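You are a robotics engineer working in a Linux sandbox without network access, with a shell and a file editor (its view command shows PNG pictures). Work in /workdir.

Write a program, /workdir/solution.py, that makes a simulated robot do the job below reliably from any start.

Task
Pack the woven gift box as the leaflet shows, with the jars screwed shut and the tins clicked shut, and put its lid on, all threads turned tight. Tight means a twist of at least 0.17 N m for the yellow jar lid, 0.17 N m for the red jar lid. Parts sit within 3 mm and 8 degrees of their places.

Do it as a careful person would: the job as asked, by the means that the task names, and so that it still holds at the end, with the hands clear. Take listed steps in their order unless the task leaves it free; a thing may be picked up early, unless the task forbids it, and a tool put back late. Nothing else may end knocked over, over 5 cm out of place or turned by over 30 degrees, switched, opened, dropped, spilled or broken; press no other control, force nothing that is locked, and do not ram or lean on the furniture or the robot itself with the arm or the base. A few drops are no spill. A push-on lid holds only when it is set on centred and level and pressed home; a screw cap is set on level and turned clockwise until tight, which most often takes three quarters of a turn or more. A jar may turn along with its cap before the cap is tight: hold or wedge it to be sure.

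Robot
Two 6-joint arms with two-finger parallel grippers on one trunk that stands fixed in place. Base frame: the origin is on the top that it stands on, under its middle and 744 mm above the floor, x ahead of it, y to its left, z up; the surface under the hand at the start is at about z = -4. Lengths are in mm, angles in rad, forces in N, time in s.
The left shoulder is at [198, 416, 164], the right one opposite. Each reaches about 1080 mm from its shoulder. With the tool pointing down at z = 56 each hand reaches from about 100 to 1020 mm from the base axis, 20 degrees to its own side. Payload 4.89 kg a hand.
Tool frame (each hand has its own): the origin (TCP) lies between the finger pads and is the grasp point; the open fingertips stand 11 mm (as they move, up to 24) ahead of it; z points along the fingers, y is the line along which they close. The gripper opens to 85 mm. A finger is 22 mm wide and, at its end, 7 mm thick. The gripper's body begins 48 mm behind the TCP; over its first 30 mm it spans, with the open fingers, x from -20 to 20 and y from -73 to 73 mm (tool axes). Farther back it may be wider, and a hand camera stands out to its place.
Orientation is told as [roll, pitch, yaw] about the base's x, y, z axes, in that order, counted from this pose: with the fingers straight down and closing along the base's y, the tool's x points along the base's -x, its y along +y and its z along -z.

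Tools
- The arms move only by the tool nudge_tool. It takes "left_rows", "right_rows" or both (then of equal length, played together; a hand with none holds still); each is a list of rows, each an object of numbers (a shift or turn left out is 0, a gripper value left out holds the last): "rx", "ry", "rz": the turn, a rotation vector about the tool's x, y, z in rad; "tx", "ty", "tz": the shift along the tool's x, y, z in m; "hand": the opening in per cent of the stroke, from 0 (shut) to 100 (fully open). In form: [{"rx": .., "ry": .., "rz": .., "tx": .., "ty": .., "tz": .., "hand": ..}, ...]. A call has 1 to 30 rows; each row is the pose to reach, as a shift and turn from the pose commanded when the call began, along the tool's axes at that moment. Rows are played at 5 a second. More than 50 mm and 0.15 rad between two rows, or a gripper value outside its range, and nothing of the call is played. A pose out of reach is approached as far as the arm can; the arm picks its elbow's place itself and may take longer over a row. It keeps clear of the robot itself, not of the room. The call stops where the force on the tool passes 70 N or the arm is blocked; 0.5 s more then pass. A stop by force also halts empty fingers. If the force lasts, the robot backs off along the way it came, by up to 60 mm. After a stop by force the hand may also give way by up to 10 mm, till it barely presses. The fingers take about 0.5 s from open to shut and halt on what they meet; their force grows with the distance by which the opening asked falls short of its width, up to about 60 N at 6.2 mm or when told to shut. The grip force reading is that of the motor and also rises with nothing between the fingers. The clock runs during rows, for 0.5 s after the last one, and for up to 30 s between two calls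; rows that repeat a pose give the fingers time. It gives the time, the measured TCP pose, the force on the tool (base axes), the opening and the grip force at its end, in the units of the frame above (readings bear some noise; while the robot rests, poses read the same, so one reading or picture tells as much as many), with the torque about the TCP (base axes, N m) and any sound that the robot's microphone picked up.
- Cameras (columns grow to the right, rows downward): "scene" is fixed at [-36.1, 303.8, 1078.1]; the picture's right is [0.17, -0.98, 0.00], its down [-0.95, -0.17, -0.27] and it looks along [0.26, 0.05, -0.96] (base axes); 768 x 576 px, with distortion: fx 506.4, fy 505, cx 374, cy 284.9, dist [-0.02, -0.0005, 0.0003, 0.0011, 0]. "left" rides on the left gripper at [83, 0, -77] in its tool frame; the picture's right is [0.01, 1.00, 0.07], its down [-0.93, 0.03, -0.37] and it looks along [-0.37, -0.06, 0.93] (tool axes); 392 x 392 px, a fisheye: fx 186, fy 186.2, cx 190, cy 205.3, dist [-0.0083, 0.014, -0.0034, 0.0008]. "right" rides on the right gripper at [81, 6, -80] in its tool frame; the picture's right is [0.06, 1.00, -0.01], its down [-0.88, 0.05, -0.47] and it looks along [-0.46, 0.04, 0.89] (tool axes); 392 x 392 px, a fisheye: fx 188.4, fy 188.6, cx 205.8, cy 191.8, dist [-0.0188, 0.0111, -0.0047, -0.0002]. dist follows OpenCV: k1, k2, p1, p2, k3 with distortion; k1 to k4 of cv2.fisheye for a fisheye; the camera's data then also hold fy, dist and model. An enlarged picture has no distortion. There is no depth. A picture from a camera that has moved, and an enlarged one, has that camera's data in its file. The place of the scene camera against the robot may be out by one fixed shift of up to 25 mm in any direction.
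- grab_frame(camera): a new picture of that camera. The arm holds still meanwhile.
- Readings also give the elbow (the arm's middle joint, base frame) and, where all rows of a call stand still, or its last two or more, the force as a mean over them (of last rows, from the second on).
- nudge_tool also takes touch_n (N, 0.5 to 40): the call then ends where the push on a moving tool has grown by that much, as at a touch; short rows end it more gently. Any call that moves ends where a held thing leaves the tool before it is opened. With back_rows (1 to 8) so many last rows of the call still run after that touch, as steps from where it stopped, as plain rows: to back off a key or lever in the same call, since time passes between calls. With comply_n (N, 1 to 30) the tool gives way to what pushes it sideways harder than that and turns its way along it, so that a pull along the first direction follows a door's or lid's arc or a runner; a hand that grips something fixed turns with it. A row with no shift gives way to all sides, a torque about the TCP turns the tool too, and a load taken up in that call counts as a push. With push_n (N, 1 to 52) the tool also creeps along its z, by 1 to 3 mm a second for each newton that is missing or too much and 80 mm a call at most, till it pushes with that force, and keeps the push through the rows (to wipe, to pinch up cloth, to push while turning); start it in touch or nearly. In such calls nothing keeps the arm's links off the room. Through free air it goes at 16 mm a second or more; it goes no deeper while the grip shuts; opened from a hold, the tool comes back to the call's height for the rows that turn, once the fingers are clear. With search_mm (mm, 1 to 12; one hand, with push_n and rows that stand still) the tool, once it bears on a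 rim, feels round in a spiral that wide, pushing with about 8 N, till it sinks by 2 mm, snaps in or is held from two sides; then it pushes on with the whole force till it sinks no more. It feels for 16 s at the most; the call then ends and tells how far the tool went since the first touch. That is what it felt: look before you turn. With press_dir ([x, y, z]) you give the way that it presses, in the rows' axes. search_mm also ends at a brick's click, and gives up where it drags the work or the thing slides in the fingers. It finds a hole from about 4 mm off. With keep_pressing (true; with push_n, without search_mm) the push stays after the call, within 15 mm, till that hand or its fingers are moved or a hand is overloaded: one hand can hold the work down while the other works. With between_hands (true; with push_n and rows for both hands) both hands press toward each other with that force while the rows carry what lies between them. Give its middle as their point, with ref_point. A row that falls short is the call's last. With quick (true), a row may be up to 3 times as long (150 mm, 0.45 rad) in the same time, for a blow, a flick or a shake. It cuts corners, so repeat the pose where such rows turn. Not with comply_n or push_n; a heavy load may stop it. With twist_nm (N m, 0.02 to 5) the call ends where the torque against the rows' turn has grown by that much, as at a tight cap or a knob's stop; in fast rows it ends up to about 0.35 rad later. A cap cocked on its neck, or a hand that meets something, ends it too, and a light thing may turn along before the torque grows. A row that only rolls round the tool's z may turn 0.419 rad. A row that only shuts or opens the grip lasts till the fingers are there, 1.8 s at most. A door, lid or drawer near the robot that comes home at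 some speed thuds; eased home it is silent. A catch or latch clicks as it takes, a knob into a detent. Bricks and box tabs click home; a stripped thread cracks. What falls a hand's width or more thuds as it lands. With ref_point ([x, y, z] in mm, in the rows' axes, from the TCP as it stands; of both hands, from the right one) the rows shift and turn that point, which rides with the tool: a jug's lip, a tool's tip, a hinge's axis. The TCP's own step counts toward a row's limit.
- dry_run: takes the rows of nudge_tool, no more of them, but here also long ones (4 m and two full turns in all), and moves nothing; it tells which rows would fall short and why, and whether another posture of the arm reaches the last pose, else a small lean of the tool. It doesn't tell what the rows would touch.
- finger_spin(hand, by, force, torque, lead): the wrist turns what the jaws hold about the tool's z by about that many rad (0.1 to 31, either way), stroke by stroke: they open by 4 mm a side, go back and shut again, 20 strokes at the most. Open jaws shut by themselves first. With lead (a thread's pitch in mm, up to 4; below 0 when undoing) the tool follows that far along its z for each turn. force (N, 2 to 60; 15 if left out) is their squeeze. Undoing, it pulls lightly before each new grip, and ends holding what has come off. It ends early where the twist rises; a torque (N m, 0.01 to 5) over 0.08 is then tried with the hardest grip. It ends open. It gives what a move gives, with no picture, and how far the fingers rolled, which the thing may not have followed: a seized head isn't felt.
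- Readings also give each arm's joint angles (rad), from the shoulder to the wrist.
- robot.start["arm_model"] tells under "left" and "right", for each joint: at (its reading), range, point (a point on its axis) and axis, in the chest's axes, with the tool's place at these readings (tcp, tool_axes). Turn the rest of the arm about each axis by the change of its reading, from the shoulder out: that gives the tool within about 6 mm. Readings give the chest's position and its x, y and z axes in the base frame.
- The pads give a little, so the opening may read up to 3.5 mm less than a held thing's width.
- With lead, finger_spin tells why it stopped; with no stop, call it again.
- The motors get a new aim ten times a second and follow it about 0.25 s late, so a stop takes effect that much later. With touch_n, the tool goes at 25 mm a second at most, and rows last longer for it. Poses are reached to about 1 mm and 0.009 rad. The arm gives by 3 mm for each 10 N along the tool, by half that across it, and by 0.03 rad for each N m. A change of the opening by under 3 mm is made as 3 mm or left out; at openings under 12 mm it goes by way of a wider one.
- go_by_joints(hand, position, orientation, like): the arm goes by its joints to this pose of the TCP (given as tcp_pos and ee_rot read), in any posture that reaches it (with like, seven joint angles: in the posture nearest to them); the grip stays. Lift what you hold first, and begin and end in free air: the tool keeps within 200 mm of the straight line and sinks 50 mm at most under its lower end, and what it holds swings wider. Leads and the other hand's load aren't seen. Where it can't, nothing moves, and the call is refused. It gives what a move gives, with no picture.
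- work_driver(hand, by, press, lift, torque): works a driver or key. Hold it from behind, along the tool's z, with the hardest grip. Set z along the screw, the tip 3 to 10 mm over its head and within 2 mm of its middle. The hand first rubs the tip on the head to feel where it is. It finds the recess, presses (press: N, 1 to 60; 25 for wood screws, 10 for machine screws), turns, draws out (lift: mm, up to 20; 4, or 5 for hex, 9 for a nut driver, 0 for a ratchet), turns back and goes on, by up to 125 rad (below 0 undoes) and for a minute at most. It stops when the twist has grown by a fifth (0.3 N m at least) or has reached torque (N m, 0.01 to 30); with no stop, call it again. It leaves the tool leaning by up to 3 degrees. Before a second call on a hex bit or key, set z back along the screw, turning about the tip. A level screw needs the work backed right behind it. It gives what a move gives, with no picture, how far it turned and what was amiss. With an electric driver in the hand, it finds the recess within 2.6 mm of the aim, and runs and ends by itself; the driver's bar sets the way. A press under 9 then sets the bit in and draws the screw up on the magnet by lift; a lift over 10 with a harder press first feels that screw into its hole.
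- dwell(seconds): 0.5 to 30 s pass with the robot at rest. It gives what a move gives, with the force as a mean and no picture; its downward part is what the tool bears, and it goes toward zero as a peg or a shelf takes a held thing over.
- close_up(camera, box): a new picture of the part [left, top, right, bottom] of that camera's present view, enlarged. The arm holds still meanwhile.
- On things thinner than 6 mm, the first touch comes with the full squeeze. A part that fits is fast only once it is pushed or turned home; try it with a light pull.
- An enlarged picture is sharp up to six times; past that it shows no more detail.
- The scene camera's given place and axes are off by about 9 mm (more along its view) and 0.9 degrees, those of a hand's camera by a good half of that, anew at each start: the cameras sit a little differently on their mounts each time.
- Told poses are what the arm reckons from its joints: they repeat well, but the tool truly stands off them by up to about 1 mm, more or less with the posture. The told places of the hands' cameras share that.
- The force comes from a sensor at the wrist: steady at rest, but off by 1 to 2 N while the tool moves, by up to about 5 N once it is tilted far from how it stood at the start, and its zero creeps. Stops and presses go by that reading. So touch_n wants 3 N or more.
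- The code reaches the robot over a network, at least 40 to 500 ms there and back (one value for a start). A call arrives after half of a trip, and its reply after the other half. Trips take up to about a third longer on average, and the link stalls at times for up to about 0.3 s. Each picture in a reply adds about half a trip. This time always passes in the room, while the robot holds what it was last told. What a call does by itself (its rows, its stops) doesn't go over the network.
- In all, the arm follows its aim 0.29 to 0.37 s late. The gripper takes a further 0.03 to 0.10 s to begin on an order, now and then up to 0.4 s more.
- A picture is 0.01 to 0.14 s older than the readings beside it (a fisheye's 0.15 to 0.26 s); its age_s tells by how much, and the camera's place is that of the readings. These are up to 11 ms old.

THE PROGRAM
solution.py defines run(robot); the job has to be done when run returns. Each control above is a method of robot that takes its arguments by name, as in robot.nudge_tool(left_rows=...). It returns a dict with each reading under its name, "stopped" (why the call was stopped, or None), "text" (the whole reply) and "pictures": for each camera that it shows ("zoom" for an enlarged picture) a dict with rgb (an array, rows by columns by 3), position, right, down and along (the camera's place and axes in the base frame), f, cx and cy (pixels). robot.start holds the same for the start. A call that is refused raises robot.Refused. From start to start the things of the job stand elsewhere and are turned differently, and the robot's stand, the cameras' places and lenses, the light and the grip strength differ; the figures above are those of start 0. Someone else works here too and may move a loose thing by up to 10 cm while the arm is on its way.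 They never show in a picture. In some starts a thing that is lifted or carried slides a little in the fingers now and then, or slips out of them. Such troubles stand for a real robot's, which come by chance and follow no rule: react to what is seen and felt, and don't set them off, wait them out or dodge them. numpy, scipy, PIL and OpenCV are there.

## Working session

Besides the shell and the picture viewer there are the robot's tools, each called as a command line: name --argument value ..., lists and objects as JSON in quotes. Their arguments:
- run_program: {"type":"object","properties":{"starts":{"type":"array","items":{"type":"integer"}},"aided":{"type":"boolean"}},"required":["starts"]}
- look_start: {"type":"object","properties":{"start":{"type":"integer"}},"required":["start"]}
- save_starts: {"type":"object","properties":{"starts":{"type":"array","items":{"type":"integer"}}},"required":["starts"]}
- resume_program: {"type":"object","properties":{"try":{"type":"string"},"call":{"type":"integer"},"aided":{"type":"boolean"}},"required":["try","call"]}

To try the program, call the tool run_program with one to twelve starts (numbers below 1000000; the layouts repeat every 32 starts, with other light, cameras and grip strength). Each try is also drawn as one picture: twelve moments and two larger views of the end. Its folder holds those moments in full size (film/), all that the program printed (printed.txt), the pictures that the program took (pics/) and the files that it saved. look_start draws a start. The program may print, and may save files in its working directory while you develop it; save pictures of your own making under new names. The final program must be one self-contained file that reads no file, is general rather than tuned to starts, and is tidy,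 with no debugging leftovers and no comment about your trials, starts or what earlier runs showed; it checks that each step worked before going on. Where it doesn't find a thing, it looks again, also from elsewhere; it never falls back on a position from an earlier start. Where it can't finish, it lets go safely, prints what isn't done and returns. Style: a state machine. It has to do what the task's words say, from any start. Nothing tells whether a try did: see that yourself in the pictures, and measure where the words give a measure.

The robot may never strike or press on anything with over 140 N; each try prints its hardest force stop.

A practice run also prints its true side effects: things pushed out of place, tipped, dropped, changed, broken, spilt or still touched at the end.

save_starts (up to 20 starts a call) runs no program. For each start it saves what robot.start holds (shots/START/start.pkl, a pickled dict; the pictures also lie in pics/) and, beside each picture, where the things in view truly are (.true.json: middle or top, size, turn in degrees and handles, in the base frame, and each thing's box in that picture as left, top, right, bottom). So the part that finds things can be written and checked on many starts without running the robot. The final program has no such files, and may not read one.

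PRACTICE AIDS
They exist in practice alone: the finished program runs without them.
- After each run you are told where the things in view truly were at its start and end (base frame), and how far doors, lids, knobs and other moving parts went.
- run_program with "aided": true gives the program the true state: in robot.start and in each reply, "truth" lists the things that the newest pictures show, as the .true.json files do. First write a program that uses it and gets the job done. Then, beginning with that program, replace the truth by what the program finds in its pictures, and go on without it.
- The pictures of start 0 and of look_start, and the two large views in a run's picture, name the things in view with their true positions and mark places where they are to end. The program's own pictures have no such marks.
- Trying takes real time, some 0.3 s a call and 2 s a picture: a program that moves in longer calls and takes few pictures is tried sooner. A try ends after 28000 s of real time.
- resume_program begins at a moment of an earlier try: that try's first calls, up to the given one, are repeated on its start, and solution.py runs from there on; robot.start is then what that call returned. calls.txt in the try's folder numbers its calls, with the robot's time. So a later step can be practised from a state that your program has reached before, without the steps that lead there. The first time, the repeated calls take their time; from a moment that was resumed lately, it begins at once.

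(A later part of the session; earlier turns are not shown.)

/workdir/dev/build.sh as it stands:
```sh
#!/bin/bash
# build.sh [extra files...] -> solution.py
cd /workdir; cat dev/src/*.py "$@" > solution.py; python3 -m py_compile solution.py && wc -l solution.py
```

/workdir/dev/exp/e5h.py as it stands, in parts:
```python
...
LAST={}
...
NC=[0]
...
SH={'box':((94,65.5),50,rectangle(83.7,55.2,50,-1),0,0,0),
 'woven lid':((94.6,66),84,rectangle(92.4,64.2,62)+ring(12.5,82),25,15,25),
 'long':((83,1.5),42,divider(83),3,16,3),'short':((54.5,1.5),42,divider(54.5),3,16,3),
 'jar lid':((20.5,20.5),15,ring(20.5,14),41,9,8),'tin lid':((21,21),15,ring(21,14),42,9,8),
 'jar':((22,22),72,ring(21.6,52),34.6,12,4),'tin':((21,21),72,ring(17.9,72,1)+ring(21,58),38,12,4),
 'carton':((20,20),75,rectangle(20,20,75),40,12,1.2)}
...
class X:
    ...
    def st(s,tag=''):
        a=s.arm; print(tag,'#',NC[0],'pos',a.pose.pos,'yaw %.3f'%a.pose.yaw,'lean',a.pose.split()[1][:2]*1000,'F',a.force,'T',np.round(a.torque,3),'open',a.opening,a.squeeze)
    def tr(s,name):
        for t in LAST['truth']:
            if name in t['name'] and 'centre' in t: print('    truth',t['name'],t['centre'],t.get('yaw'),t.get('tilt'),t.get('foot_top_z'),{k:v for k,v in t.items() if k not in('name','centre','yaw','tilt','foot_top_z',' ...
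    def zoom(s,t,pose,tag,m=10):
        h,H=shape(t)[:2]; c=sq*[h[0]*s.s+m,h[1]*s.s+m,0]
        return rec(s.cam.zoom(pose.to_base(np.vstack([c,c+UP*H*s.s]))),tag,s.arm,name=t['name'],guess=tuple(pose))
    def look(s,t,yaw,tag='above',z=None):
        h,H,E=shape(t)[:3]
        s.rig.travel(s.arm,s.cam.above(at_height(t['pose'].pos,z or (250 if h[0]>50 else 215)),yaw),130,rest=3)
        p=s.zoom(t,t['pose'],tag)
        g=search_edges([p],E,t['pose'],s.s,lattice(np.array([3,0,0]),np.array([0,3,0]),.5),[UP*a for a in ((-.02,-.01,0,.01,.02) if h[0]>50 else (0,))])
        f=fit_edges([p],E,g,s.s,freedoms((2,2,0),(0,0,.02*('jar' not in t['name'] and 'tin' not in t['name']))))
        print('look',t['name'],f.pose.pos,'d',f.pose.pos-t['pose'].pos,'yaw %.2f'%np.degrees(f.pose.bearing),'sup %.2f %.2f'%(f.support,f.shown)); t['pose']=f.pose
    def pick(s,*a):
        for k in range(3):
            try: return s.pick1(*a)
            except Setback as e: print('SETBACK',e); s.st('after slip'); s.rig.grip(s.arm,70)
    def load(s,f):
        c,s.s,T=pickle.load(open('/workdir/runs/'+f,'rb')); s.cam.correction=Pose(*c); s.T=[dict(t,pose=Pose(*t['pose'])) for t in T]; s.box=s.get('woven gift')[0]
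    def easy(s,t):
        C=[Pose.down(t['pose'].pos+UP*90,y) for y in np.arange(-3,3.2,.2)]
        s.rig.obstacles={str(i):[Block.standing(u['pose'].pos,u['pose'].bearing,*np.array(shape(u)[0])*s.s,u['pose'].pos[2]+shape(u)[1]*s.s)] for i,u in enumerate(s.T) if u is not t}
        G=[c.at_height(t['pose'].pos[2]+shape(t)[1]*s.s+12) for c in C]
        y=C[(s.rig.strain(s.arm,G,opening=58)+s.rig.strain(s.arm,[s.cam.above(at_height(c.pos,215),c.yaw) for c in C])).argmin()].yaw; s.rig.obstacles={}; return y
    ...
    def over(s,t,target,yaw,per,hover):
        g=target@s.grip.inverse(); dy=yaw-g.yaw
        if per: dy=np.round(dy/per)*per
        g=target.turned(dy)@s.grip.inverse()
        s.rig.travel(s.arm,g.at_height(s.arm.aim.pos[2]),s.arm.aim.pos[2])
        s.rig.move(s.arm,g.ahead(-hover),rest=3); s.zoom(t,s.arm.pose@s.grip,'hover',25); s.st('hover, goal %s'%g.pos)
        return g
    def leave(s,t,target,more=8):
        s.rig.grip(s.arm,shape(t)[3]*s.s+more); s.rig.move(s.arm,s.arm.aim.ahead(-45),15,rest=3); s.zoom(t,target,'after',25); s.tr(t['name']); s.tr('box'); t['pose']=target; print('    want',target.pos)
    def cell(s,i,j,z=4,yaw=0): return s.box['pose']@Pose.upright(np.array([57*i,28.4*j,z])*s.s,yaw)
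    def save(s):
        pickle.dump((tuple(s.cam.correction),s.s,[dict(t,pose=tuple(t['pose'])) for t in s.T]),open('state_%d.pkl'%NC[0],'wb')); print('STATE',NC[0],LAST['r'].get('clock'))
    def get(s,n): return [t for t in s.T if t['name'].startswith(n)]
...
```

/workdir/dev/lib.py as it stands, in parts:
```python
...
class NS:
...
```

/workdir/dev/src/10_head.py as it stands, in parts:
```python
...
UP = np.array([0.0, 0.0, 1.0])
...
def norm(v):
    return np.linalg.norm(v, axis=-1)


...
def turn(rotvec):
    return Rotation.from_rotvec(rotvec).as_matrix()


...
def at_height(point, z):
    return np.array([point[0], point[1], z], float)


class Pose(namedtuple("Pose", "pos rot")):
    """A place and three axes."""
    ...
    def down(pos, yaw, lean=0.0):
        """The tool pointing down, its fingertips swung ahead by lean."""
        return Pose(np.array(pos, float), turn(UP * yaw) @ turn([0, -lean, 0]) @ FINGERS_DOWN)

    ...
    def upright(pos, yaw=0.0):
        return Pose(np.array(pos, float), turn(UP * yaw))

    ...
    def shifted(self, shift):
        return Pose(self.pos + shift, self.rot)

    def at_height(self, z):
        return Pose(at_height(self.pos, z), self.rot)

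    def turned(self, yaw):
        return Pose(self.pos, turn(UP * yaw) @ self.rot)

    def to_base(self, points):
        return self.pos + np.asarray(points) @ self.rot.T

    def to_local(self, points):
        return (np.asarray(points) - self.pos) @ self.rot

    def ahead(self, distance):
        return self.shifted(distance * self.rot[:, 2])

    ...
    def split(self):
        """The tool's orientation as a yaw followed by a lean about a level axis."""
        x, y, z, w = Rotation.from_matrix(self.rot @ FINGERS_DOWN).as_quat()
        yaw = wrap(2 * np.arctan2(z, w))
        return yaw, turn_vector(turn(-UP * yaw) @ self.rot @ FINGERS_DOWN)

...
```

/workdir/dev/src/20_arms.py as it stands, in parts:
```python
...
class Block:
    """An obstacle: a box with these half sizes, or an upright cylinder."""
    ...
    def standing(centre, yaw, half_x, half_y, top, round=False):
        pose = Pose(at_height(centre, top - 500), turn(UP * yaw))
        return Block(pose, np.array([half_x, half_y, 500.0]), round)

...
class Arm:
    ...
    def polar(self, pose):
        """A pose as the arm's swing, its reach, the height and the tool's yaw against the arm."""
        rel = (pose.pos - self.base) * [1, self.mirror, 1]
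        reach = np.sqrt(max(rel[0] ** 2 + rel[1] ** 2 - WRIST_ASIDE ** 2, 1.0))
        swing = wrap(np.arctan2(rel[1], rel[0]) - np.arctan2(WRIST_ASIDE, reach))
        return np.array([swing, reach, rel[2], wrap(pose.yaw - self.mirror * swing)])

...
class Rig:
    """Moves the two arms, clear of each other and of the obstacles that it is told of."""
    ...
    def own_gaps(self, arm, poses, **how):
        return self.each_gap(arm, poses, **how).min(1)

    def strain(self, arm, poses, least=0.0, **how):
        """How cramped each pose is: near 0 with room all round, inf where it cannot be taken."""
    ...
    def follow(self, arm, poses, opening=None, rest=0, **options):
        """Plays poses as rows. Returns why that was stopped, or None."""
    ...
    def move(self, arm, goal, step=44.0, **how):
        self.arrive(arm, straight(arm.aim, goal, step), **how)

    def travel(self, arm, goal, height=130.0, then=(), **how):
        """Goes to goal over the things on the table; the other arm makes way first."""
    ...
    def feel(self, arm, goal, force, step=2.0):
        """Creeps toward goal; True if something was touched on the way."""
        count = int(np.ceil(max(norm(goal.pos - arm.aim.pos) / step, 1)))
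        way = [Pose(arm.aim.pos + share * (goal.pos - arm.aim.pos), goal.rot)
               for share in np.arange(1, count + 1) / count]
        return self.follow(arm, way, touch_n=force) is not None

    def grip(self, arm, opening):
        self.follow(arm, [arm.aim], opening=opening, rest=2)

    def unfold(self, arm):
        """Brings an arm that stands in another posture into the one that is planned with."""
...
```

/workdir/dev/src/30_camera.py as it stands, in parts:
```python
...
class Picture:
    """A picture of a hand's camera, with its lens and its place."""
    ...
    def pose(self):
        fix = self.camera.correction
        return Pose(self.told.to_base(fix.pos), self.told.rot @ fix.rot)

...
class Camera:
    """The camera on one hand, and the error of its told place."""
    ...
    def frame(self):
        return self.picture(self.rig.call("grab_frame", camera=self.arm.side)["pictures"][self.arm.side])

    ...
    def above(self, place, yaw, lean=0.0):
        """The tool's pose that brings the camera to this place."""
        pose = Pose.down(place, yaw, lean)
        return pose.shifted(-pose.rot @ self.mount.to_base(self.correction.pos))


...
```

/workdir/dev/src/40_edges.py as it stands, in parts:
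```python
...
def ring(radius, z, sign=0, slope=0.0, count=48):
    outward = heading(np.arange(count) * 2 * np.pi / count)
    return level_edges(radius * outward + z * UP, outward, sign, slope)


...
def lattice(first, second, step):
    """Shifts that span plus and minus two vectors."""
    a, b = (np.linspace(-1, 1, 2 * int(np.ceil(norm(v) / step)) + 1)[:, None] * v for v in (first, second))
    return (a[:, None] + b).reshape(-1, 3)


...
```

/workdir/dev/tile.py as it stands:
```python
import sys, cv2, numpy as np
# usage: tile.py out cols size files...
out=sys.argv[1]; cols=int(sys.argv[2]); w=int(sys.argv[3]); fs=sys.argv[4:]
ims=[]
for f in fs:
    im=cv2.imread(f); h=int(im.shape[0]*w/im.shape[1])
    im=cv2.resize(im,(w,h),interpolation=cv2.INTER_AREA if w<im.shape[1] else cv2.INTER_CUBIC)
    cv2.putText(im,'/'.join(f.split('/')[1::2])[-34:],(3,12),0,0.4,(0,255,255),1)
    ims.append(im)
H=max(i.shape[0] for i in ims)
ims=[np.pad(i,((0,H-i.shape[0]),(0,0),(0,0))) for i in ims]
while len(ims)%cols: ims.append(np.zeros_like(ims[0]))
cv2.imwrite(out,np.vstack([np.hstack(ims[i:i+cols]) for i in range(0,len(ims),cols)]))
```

View /workdir/v/a.png

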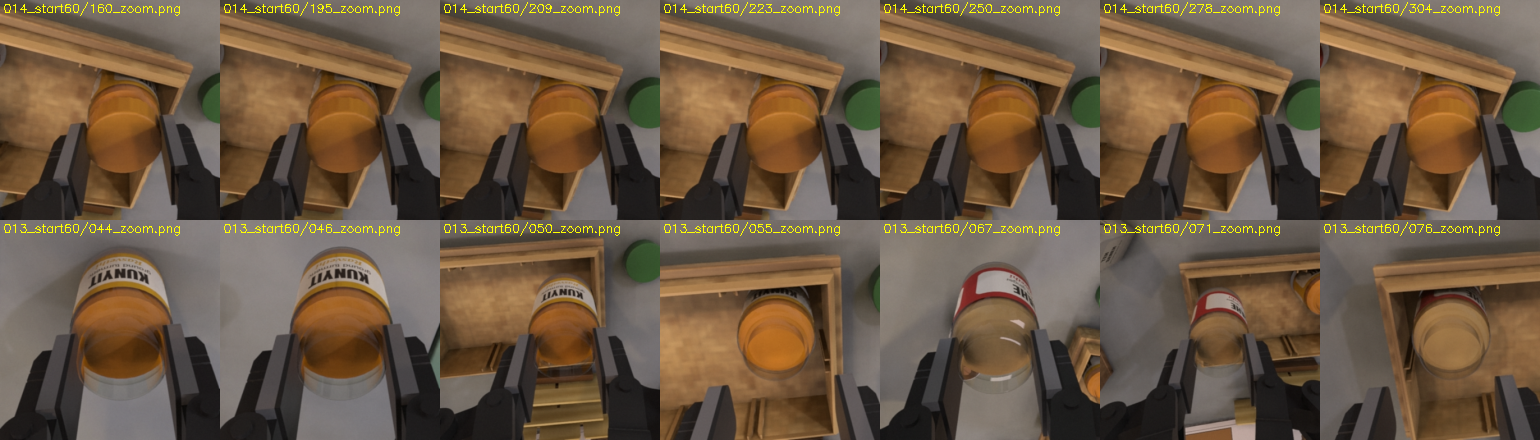

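```bash
cd /workdir
cat > dev/exp/e5f.py <<'E'
def main(robot):
    x=X(robot); rig,arm,cam=x.rig,x.arm,x.cam; x.load('013_start60/state_29.pkl'); box=x.box; by=box['pose'].bearing
    SH['tin']=((21,21),72,ring(17.9,72,1)+ring(17.1,72,-1),38,12,4)
    t=x.get('yellow turm')[0]; tg=x.cell(-1,-1)
    def see(tag): x.st(tag); x.zoom(t,tg,tag,20); x.tr('yellow turm')
    see('down'); rig.grip(arm,40); see('open'); rig.move(arm,arm.aim.ahead(-5)); see('up5'); rig.move(arm,arm.aim.ahead(-40),15); see('up45')
    j=x.get('green fing')[0]; x.pick(j,x.easy(j)); tg=x.cell(-1,1); g=x.over(j,tg,by+np.pi/2,0,58)
    rig.feel(arm,g.ahead(3),5,4); x.st('down'); x.leave(j,tg)
    t=x.get('green tin')[0]
    x.pick(t,x.easy(t)); x.look(j,by+np.pi/2,'target',250)
    tg=j['pose'].shifted(UP*72*x.s); g=x.over(t,tg,by+np.pi/2,0,8)
    assert rig.feel(arm,g.ahead(16),4,1.5); x.st('down'); x.zoom(t,arm.pose@x.grip,'on',20); x.tr('green')
    for F in (8,16,24,32,40,50):
        rig.follow(arm,[arm.aim],rest=7,push_n=F); x.st('press'); x.zoom(t,arm.pose@x.grip,'on',20); x.tr('green tin')
    rig.move(arm,arm.pose.ahead(-1)); x.st('eased'); x.leave(t,tg); x.save()
    for n,j in (('white',-1),('purple',1)):
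        t=x.get(n)[0]; x.pick(t,1.5); x.look(box,by,'target',300)
        tg=x.cell(0,j); g=x.over(t,tg,by,np.pi/2,80)
        print(rig.feel(arm,g.ahead(3),4,3)); x.st('down'); x.leave(t,tg,4); x.save()
    t=x.get('woven lid')[0]; x.pick(t,0); x.look(box,by+np.pi/2,'target',320)
    tg=x.cell(0,0,34); g=x.over(t,tg,by+np.pi/2,np.pi,60)
    print(rig.feel(arm,g.ahead(6),6,3)); x.st('down'); x.leave(t,tg,14); x.save(); x.look(t,by+np.pi/2,'end',320)
E
dev/build.sh dev/exp/e5h.py dev/exp/e5f.py
```

```text
961 solution.py
```

resume_program --try "013_start60" --call 43 --aided true

```text
start 60: the program ran to its end; ended at 268 s after 121 calls; force stops 0; side effects: none; picture: runs/015_start60/film.png
truly, at the start (base frame, mm): woven gift box middle [349.0, 32.0, 23.0], turned -98.0 degrees; woven lid middle [338.0, -267.0, 39.0], turned -96.0 degrees; long divider middle [521.0, 38.0, 24.0], turned 80.0 degrees; short divider middle [459.0, 49.0, 24.0], turned 79.0 degrees; short divider middle [490.0, 43.0, 24.0], turned 80.0 degrees; yellow turmeric jar middle [412.0, 357.0, 33.0], turned -169.0 degrees; red ginger jar middle [204.0, 219.0, 33.0], turned -135.0 degrees; green fingerroot tin middle [179.0, -190.0, 33.0], turned -114.0 degrees; blue galangal tin middle [182.0, 112.0, 33.0], turned -152.0 degrees; purple tea carton middle [525.0, 203.0, 35.0], turned -178.0 degrees; white tea carton middle [242.0, -111.0, 35.0], turned -138.0 degrees; yellow jar lid middle [377.0, 236.0, 7.0], turned 40.0 degrees; red jar lid middle [335.0, 417.0, 7.0], turned 145.0 degrees; green tin lid middle [336.0, 165.0, 7.0], turned -78.0 degrees; blue tin lid middle [265.0, 334.0, 7.0], turned 164.0 degrees; leaflet middle [647.0, -9.0, 128.0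], turned -93.0 degrees
truly, at the end (base frame, mm): woven gift box middle [350.0, 31.0, 23.0], turned -98.0 degrees; woven lid middle [349.0, 31.0, 71.0], turned -98.0 degrees; long divider middle [521.0, 38.0, 24.0], turned 80.0 degrees; short divider middle [459.0, 49.0, 24.0], turned 79.0 degrees; short divider middle [490.0, 43.0, 24.0], turned 80.0 degrees; yellow turmeric jar middle [331.0, 84.0, 38.0], turned 171.0 degrees; red ginger jar middle [204.0, 219.0, 33.0], turned -135.0 degrees; blue galangal tin middle [182.0, 112.0, 33.0], turned -152.0 degrees; white tea carton middle [324.0, 36.0, 39.0], turned 82.0 degrees; yellow jar lid middle [377.0, 236.0, 7.0], turned 40.0 degrees; red jar lid middle [335.0, 417.0, 7.0], turned 145.0 degrees; green tin lid middle [383.0, 82.0, 68.0], turned 17.0 degrees; blue tin lid middle [265.0, 334.0, 7.0], turned 164.0 degrees; slotted holder middle [490.0, 43.0, 9.0], turned -100.0 degrees; leaflet middle [647.0, -9.0, 128.0], turned -93.0 degrees
```

```bash
cd /workdir && d=$(ls -d runs/* | tail -1); cat $d/log.txt | grep -v -e '^touched' -e 'at grasp' -e '^True' -e '^grip ' -e "| .*{'clock': [0-9.]*}" -e STATE | sed -e 's/truth [a-z]* [a-z]* \([a-z]* \)\?//' | awk '{ if ($0 ~ /^    /) printf "%s", $0; else printf "\n%s", $0 }' | sed -e 's/  */ /g' -e 's/{}//g' -e 's/\.0\b//g' -e 's/T \[[^]]*\]//' | cut -c1-230; python3 dev/tile.py v/a.png 8 190 $(ls $d/pics/*zoom.png | tail -32)
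```

```text
/workdir/runs/015_start60 True
down # 1 pos [330. 88. 83.7] yaw -0.133 lean [2. 2.] F [-0.1 0.2 1. ]  open 31.9 21.9 [330, 88, 38] 172 0 [4, 72] 
open # 3 pos [329.9 88. 83.6] yaw -0.133 lean [2. 2.] F [-0.26 0.23 0.41]  open 40 0.1 [330, 83, 39] 172 1 [4, 73] 
up5 # 5 pos [329.8 87.9 88.6] yaw -0.133 lean [2. 2.] F [-0.7 -0.6 -0.7]  open 40 0.1 [330, 84, 38] 172 0 [4, 72] 
up45 # 7 pos [329.6 88.1 128.5] yaw -0.133 lean [ 2. -0.] F [-0.3 -0.7 -1.3]  open 40 0.1 [330, 84, 38] 172 0 [4, 72] 
look green fingerroot tin [ 178.29 -192.24 0.86] d [-0.71 -2.24 0. ] yaw -114.00 sup 0.53 1.00
gripped (w 35.2) # 16 pos [ 178. -192.3 79.3] yaw -2.798 lean [2. 4.] F [-0.58 0.11 0.98]  open 34.4 19.4
lifted # 18 pos [ 177.9 -192.3 203.8] yaw -2.798 lean [2. 4.] F [ 0.02 -0.55 0.12]  open 34.4 20
hover, goal [382.1 80.86 83.01] # 23 pos [381.9 80.5 141.6] yaw -0.135 lean [0. 0.] F [-0.21 -0.03 -0.17]  open 34.4 19.3
down # 24 pos [382. 80.6 84.1] yaw -0.135 lean [0. 0.] F [-0.7 0.2 2.1]  open 34.4 20 [381, 81, 38] 38 0 [4, 72]  [349, 32, 23] -98 0 [0, 46]  want [382.13 80.85 4.57]
look green tin lid [335.65 164.34 0.86] d [-0.35 -0.66 0. ] yaw -78.00 sup 1.00 1.00
gripped (w 38.9) # 34 pos [336. 164.4 27.7] yaw -1.799 lean [ 2. -0.] F [-0.11 -0.89 0.94]  open 38.9 55.9
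lifted # 36 pos [335.4 164.4 151.4] yaw -1.799 lean [ 2. -0.] F [ 0.15 -0.14 -0.33]  open 38.9 56.3
look green fingerroot tin [382.89 82.34 4.57] d [0.77 1.49 0. ] yaw -97.69 sup 0.47 1.00
hover, goal [382.76 82.36 98.17] # 42 pos [383.1 82. 106.7] yaw -0.138 lean [-1. 0.] F [-0.43 -0.14 0.59]  open 38.9 56.7
down # 43 pos [383.2 81.7 99.5] yaw -0.138 lean [-1. 0.] F [-0.1 0. 1.1]  open 38.9 56.3 [381, 81, 38] 38 0 [4, 72]  [383, 82, 79] 17 0 [71, 86] 
press # 45 pos [383.1 82.1 99.2] yaw -0.138 lean [-5. 0.] F [-0.88 -0.28 7.15]  open 38.9 56.6 [383, 82, 78] 17 0 [71, 86] 
press # 47 pos [383.3 81.7 98.5] yaw -0.138 lean [-9. 1.] F [-1.64 -0.58 14.54]  open 38.9 56.2 [383, 82, 78] 17 1 [70, 85] 
press # 49 pos [383.6 81.4 88.8] yaw -0.136 lean [ -1. -11.] F [-1.11 0.08 17.7 ]  open 38.9 56.2 [383, 81, 68] 17 4 [59, 77] 
 # 51 nudge_tool {'push_n': 32} | {'clock': 146.3, 'heard': 'snap'}
press # 51 pos [384.4 81.5 87.8] yaw -0.136 lean [ -2. -14.] F [-2.08 1.31 29.94]  open 38.9 56.2 [384, 81, 67] 17 2 [60, 75] 
press # 53 pos [385.2 80.8 87.6] yaw -0.136 lean [ 0. -18.] F [-2.12 1.45 38.64]  open 38.9 56.3 [385, 81, 67] 17 1 [60, 74] 
press # 55 pos [386.2 80.5 87.4] yaw -0.136 lean [ -4. -19.] F [-2.9 0.61 48.92]  open 38.9 56.5 [386, 81, 67] 17 1 [60, 74] 
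eased # 57 pos [384. 81.8 87.9] yaw -0.138 lean [ -2. -12.] F [ 1.7 -1.2 10.6]  open 38.9 56.1 [383, 82, 68] 17 0 [61, 75]  [350, 31, 23] -98 0 [0, 46]  want [382.89 82.34 71.34]
look white tea carton [ 242.07 -109.88 0.86] d [0.07 1.12 0. ] yaw -137.81 sup 1.00 1.00
gripped (w 37.1) # 67 pos [ 242.5 -109.8 81.5] yaw 0.735 lean [-2. 0.] F [-0.6 -0.63 0.82]  open 36.8 5.1
lifted # 69 pos [ 242.2 -109.8 205.4] yaw 0.735 lean [-2. 0.] F [-0.42 -0.03 -0.35]  open 36.8 5.4
look woven gift box [349.78 31.41 0.86] d [ 0.83 -0.59 0. ] yaw -97.93 sup 0.86 1.00
hover, goal [323.65 34.67 85.21] # 75 pos [323.7 35. 165.3] yaw -1.710 lean [2. 3.] F [ 0.1 -0.22 0.1 ]  open 36.8 5.5
down # 76 pos [324. 34.7 86.2] yaw -1.710 lean [2. 3.] F [-0.2 -0.9 1.2]  open 36.8 5 [324, 36, 39] 82 0 [4, 74]  [350, 31, 23] -98 0 [0, 46]  want [323.7 35.04 4.57]
look purple tea carton [524.53 203.94 0.86] d [-0.47 0.94 0. ] yaw -178.28 sup 1.00 1.00
gripped (w 37.1) # 87 pos [524.8 203.6 80.8] yaw 1.597 lean [-2. -2.] F [-0.56 -0.62 1.53]  open 37.2 2.7
lifted # 89 pos [524.1 203.3 204.5] yaw 1.597 lean [-2. -4.] F [-0.46 -0.59 -0.47]  open 36.8 2.9
look woven gift box [349.93 31.47 0.86] d [0.14 0.06 0. ] yaw -97.90 sup 0.76 1.00
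hover, goal [376.04 28.04 84.51] # 96 pos [376.4 28.1 164.9] yaw -1.711 lean [ 3. -4.] F [-0.96 -0.16 0.1 ]  open 36.8 2.7
down # 97 pos [376.9 27.9 85.6] yaw -1.711 lean [ 3. -4.] F [ 0.1 -0.1 0.1]  open 36.8 2.8 [377, 28, 39] -8 0 [4, 74]  [350, 31, 23] -98 0 [0, 46]  want [376.01 27.85 4.57]
look woven lid [ 338.06 -266.64 0.86] d [0.06 0.36 0. ] yaw -95.94 sup 0.76 1.00
gripped (w 23.2) # 107 pos [ 337.8 -266.9 87.2] yaw -0.099 lean [-2. 6.] F [-0.79 -0.39 1.33]  open 23.2 82
lifted # 109 pos [ 338.8 -266.4 211.2] yaw -0.100 lean [3. 7.] F [-0.12 -0.59 -0.35]  open 23.2 81.7
look woven gift box [349.9 31.34 0.86] d [-0.03 -0.13 0. ] yaw -97.86 sup 0.56 1.00
hover, goal [349.15 31.44 118.72] # 115 pos [348.8 32. 178.4] yaw -0.136 lean [2. 5.] F [ 0.11 -0.79 -0.45]  open 23.2 81.5
down # 116 pos [349.5 31.1 118.9] yaw -0.136 lean [-1. 5.] F [-0.5 -0.7 1.9]  open 23.2 81.4 [349, 31, 71] -98 0 [32, 110]  [350, 31, 23] -98 0 [0, 46]  want [349.9 31.34 32.39]
look woven lid [349.4 31.37 32.39] d [-0.5 0.03 0. ] yaw -97.46 sup 0.46 1.00
212.99882817268372
```

View /workdir/v/a.png

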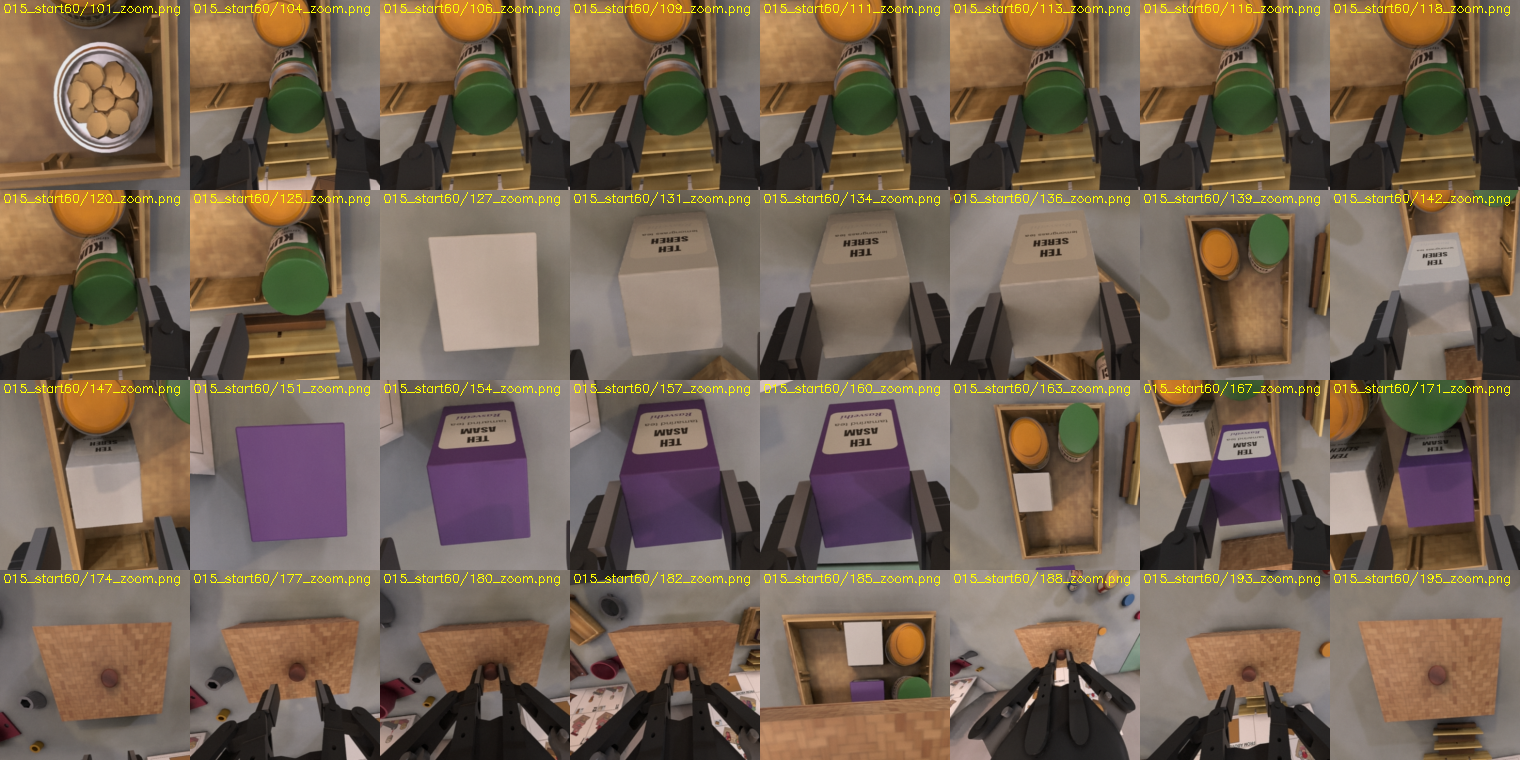

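```bash
cd /workdir
cat > dev/exp/e5g.py <<'E'
def main(robot):
    x=X(robot); rig,arm,cam=x.rig,x.arm,x.cam; x.load('013_start60/state_29.pkl'); box=x.box; by=box['pose'].bearing
    t=x.get('yellow turm')[0]; tg=x.cell(-1,-1); home=arm.pose
    def see(tag):
        x.zoom(t,tg,tag,20); u=[u for u in LAST['truth'] if u['name']==t['name']][0]
        print(tag,arm.pose.to_local(u['centre']).round(1),u['tilt'],u['yaw'],arm.opening,arm.squeeze,arm.force); return np.array(u['centre'])
    see('down'); rig.grip(arm,56); c=see('open56')
    for dz,sq_,op,yaw in ((0,4,40,0),(3,4,40,0),(5,4,40,0),(0,2,40,0),(0,8,40,0),(0,4,40,.2),(0,4,40,.4),(0,4,40,1.57),(3,4,40,.1)):
        g=home.turned(yaw).shifted(UP*dz); rig.grip(arm,46)
        rig.move(arm,Pose(at_height(c,g.pos[2]),g.rot)); rig.grip(arm,32.1-sq_); rig.move(arm,g.ahead(-6)); rig.feel(arm,g.ahead(3),5,4); see('-- %s'%((dz,sq_,op,yaw),))
        rig.grip(arm,op); c=see('   open')
E
dev/build.sh dev/exp/e5h.py dev/exp/e5g.py
```

```text
950 solution.py
```

resume_program --try "013_start60" --call 43 --aided true

```text
start 60: the program ran to its end; ended at 154 s after 76 calls; force stops 0; side effects: the hand isn't clear of gift turmeric; picture: runs/016_start60/film.png
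truly, at the start (base frame, mm): woven gift box middle [349.0, 32.0, 23.0], turned -98.0 degrees; woven lid middle [338.0, -267.0, 39.0], turned -96.0 degrees; long divider middle [521.0, 38.0, 24.0], turned 80.0 degrees; short divider middle [459.0, 49.0, 24.0], turned 79.0 degrees; short divider middle [490.0, 43.0, 24.0], turned 80.0 degrees; yellow turmeric jar middle [412.0, 357.0, 33.0], turned -169.0 degrees; red ginger jar middle [204.0, 219.0, 33.0], turned -135.0 degrees; green fingerroot tin middle [179.0, -190.0, 33.0], turned -114.0 degrees; blue galangal tin middle [182.0, 112.0, 33.0], turned -152.0 degrees; purple tea carton middle [525.0, 203.0, 35.0], turned -178.0 degrees; white tea carton middle [242.0, -111.0, 35.0], turned -138.0 degrees; yellow jar lid middle [377.0, 236.0, 7.0], turned 40.0 degrees; red jar lid middle [335.0, 417.0, 7.0], turned 145.0 degrees; green tin lid middle [336.0, 165.0, 7.0], turned -78.0 degrees; blue tin lid middle [265.0, 334.0, 7.0], turned 164.0 degrees; leaflet middle [647.0, -9.0, 128.0], turned -93.0 degrees
truly, at the end (base frame, mm): woven gift box middle [349.0, 33.0, 23.0], turned -98.0 degrees; woven lid middle [338.0, -267.0, 39.0], turned -96.0 degrees; long divider middle [521.0, 38.0, 24.0], turned 80.0 degrees; short divider middle [459.0, 49.0, 24.0], turned 79.0 degrees; short divider middle [490.0, 43.0, 24.0], turned 80.0 degrees; yellow turmeric jar middle [330.0, 88.0, 38.0], turned 169.0 degrees; red ginger jar middle [204.0, 219.0, 33.0], turned -135.0 degrees; green fingerroot tin middle [179.0, -190.0, 33.0], turned -114.0 degrees; blue galangal tin middle [182.0, 112.0, 33.0], turned -152.0 degrees; purple tea carton middle [525.0, 203.0, 35.0], turned -178.0 degrees; white tea carton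 middle [242.0, -111.0, 35.0], turned -138.0 degrees; yellow jar lid middle [377.0, 236.0, 7.0], turned 40.0 degrees; red jar lid middle [335.0, 417.0, 7.0], turned 145.0 degrees; green tin lid middle [336.0, 165.0, 7.0], turned -78.0 degrees; blue tin lid middle [265.0, 334.0, 7.0], turned 164.0 degrees; slotted holder middle [490.0, 43.0, 9.0], turned -100.0 degrees
```

```bash
cd /workdir && d=$(ls -d runs/* | tail -1); grep -v '#' $d/log.txt | sed -e 's/  */ /g'; python3 dev/tile.py v/a.png 4 380 $(ls $d/pics/*zoom.png | tail -20 | head -4)
```

```text
/workdir/runs/016_start60 True
down [-0.1 -0.1 45.7] 0 172.0 31.9 21.9 [-0.1 0.2 1. ]
open56 [ -0.8 -12.1 45.7] 0 172.0 55.9 0.1 [-0.24 0.27 0.42]
-- (0, 4, 40, 0) [-0.9 0.3 45.6] 0 172.0 31.9 24.3 [0.2 0. 1. ]
 open [ 0. 0.1 45.5] 0 172.0 40.0 0.0 [-0.17 -0.13 0.58]
-- (3, 4, 40, 0) [-1.1 0.2 49. ] 0 172.0 31.9 23.6 [ 0.3 -0.6 0.7]
 open [-1.1 0.2 48.9] 0 172.0 40.0 0.0 [ 0.4 -0.78 0.36]
-- (5, 4, 40, 0) [ 0. -0. 51.2] 0 172.0 31.9 24.3 [-0.5 0.7 0.8]
 open [ 0. -0. 51.2] 0 172.0 39.6 0.0 [-0.62 0.54 0.62]
-- (0, 2, 40, 0) [-0.2 0.2 45.6] 0 172.0 31.9 22.5 [-0.1 -0.1 1. ]
 open [-0.2 0.2 45.6] 0 172.0 40.0 0.0 [-0.22 -0.16 0.62]
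-- (0, 8, 40, 0) [ 0.4 0.1 45.8] 0 172.0 31.9 53.8 [ 0.1 -0.4 0.9]
 open [ 0.4 0.1 45.8] 0 172.0 40.4 0.0 [-0.17 -0.4 0.55]
-- (0, 4, 40, 0.2) [-0.1 -0.5 45.9] 0 172.0 31.9 19.3 [-0.3 -0.8 0.8]
 open [-0.2 -0.5 45.8] 0 172.0 40.0 0.0 [-0.32 -0.65 0.41]
-- (0, 4, 40, 0.4) [ 0.1 0.1 45.7] 0 171.0 31.9 23.1 [-0.1 0.2 1.6]
 open [ 0.2 3.3 45.6] 0 169.0 40.0 0.1 [-0.27 -0.13 0.94]
-- (0, 4, 40, 1.57) [ 0.6 0.2 45.6] 0 169.0 31.9 24.0 [0.2 0. 0.6]
 open [ 0.9 -2. 45.4] 0 170.0 40.8 0.0 [ 0.11 -0.49 0.22]
-- (3, 4, 40, 0.1) [-0.3 0. 49.3] 0 169.0 31.6 24.3 [ 0.2 -0.8 1.1]
 open [-0.4 0. 49.3] 0 169.0 39.6 0.0 [-0.11 -0.71 0.66]
86.98055005073547
```

View /workdir/v/a.png

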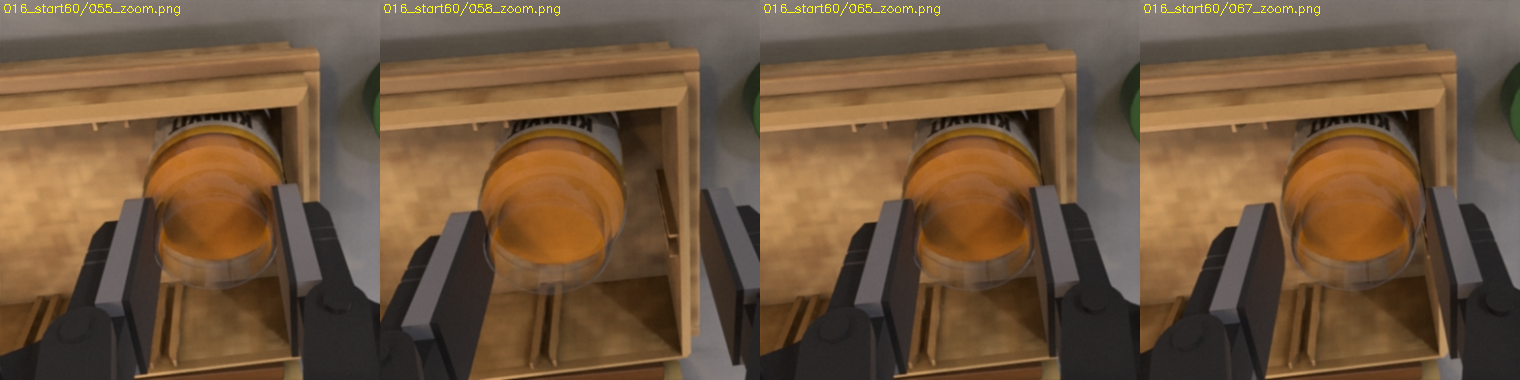

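```bash
cd /workdir && df -h . | tail -1 && du -sh runs
cat > dev/exp/h.py <<'E'


import sys,pickle,time,os,traceback
np.set_printoptions(linewidth=200,suppress=True,precision=2)
META=[]; LAST={'tag':''}; TRUTH={}; NC=[0]
def note_truth(T):
    LAST['truth']=T; shorts=[t for t in T if t['name']=='short divider']
    for t in T:
        if t['name']!='short divider': TRUTH[t['name']]=t
    if len(shorts)==2: TRUTH['short divider 1'],TRUTH['short divider 2']=shorts
_call=Rig.call
def call(self,control,**a):
    r=_call(self,control,**a); NC[0]+=1
    if 'truth' in r and r.get('pictures'): note_truth(r['truth'])
    LAST['r']=r; LAST['clock']=r.get('clock',LAST.get('clock'))
    if r.get('stopped') or 'push_n' in a or 'heard' in r:
        arm=self.arms['right_rows' in a]
        print('  #',NC[0],{k:v for k,v in a.items() if 'rows' not in k},(r.get('stopped') or '').split(';')[0].replace('the force on the tool changed by as much as was asked','touch').replace('stopped in ',''),r.get('heard',''),arm.pose.pos,arm.force.round(0),arm.torque[2])
    return r
Rig.call=call
_picture=Camera.picture
def picture(self,data):
    p=_picture(self,data); arm=self.arm; p.index=len(META)
    META.append(dict({k:v for k,v in data.items() if k!='rgb'},balls=p.robot_balls.astype('f4'),tag=LAST['tag'],hand=arm.side,tcp=tuple(arm.pose),opening=arm.opening,truth=LAST.get('truth'),fix=tuple(self.correction),call=NC[0])); return p
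Camera.picture=picture
_run=globals().get('run')
def run(robot):
    sys.stdout=open('log.txt','w',buffering=1); t0=time.time(); note_truth(robot.start.get('truth',[]))
    try: globals().get('main',_run)(robot)
    finally: pickle.dump((META,TRUTH),open('meta.pkl','wb')); print('real',round(time.time()-t0),'cpu',round(time.process_time()))
E
cat > dev/exp/e6.py <<'E'
SURVEY={'left':[(430,520,300,0.3,0),(400,760,280,1.5,0),(180,800,280,3.0,0.2),(410,560,260,3.0,0.2),(400,330,260,2.0,0),(440,300,260,0.2,-.1),(420,60,260,-1.2,0.2),(200,130,260,-2.8,0),(330,60,260,0,0.2)],
 'right':[(450,-250,280,0.0,0),(370,-300,280,-1.6,0.2),(230,-130,260,3.1,0),(420,-80,260,1.6,0.2),(380,260,260,1.5,0),(170,190,260,2.4,0.15),(330,40,260,3.1,-0.25)]}
sq=np.array([[-1,-1,0],[-1,1,0],[1,-1,0],[1,1,0]])
def main(robot):
    rig=Rig(robot)
    rig.obstacles={'table':[Block.standing([0,0,0],0,3000,3000,100)],'wall':[Block.standing([1600,0,0],0,1000,3000,900)]}
    cams={a.side:Camera(rig,a) for a in rig.arms}
    for arm in rig.arms: rig.unfold(arm)
    LAST['tag']='survey'
    for arm in rig.arms[::-1]:
        cam=cams[arm.side]
        for x,y,z,yaw,lean in SURVEY[arm.side]:
            try: rig.travel(arm,Pose.down([x,y,z],yaw,lean),260,rest=3)
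            except Setback as e: print(e); continue
            cam.frame()
    b=TRUTH['woven gift box']; bp=Pose.upright(at_height(b['centre'],25),np.radians(b['yaw']))
    LAST['tag']='sweep'
    def sweep(spot):
        y0=arm.mirror*arm.polar(Pose.down(spot,0))[0]
        return [Pose.down(spot+UP*dz,y0+dy,lean) for dy,lean,dz in ((-2.5,0,0),(-1.7,.3,20),(-.8,-.3,30),(0,0,0),(.8,.3,0),(1.7,-.3,30),(2.5,0,0))]
    spots=sorted([at_height(bp.pos,150)+d for d in lattice(np.array([100,0,0]),np.array([0,100,0]),50)],key=lambda s:norm(s-bp.pos))
    spot=max(spots,key=lambda s:(rig.own_gaps(arm,sweep(s))>20).sum()); print('spot',spot,bp.pos,rig.own_gaps(arm,sweep(spot)))
    for g in sweep(spot):
        if rig.own_gaps(arm,[g])[0]<20: continue
        try: rig.travel(arm,g,150,rest=3)
        except Setback as e: print(e); continue
        cam.frame(); cam.zoom(bp.to_base(sq*[125,95,0]))
    l=TRUTH['leaflet']; yaw=np.radians(l['yaw']); W=l['size'][0]
    lp=Pose(np.array(l['centre']),turn(UP*yaw)@turn([np.radians(55),0,0]))
    C=[cam.above(lp.to_base([30,110,280]),yaw+k) for k in (0,np.pi)]
    g=C[rig.strain(arm,C).argmin()]; print('leaflet pose',g.pos,rig.own_gaps(arm,C))
    LAST['tag']='leaflet'; rig.travel(arm,g,200,rest=3); cam.frame()
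    cam.zoom(lp.to_base(sq*[.53*W,.42*W,0])); cam.zoom(lp.to_base(sq*[.27*W,.15*W,0]+[-.25*W,-.03*W,0])); cam.zoom(lp.to_base(sq*[.27*W,.27*W,0]+[.25*W,.08*W,0]))
E
dev/build.sh dev/exp/h.py dev/exp/e6.py; cat >> dev/lib.py <<'E'
def rundir(s):
    return sorted(d for d in glob.glob(f'/workdir/runs/*_start{s}') if glob.glob(d+'/meta.pkl'))[-1] if isinstance(s,int) else s
def load2(d,tags=None):
    d=rundir(d); M,T=pickle.load(open(d+'/meta.pkl','rb'))
    F=sorted((f for f in glob.glob(d+'/pics/*.png') if not f.split('/')[-1].startswith('000_')),key=lambda f:int(f.split('/')[-1].split('_')[0]))
    assert len(F)==len(M),(len(F),len(M))
    cams={h:NS(correction=Pose(np.zeros(3),np.eye(3)),arm=NS(side=h)) for h in('left','right')}
    out=[]
    for i,(f,p) in enumerate(zip(F,M)):
        cams[p['hand']].correction=Pose(*p['fix'])
        if tags and not p['tag'].startswith(tags): continue
        q=Picture(dict(p,rgb=cv2.imread(f)[:,:,::-1].copy()),cams[p['hand']]); q.robot_balls=p['balls']; q.d=p; q.tag=p['tag']; q.hand=p['hand']; q.index=i; out.append(q)
    return out,T,cams
E
```

```text
/dev/vda        252G  1.9G   80G   3% /
409M	runs
913 solution.py
```

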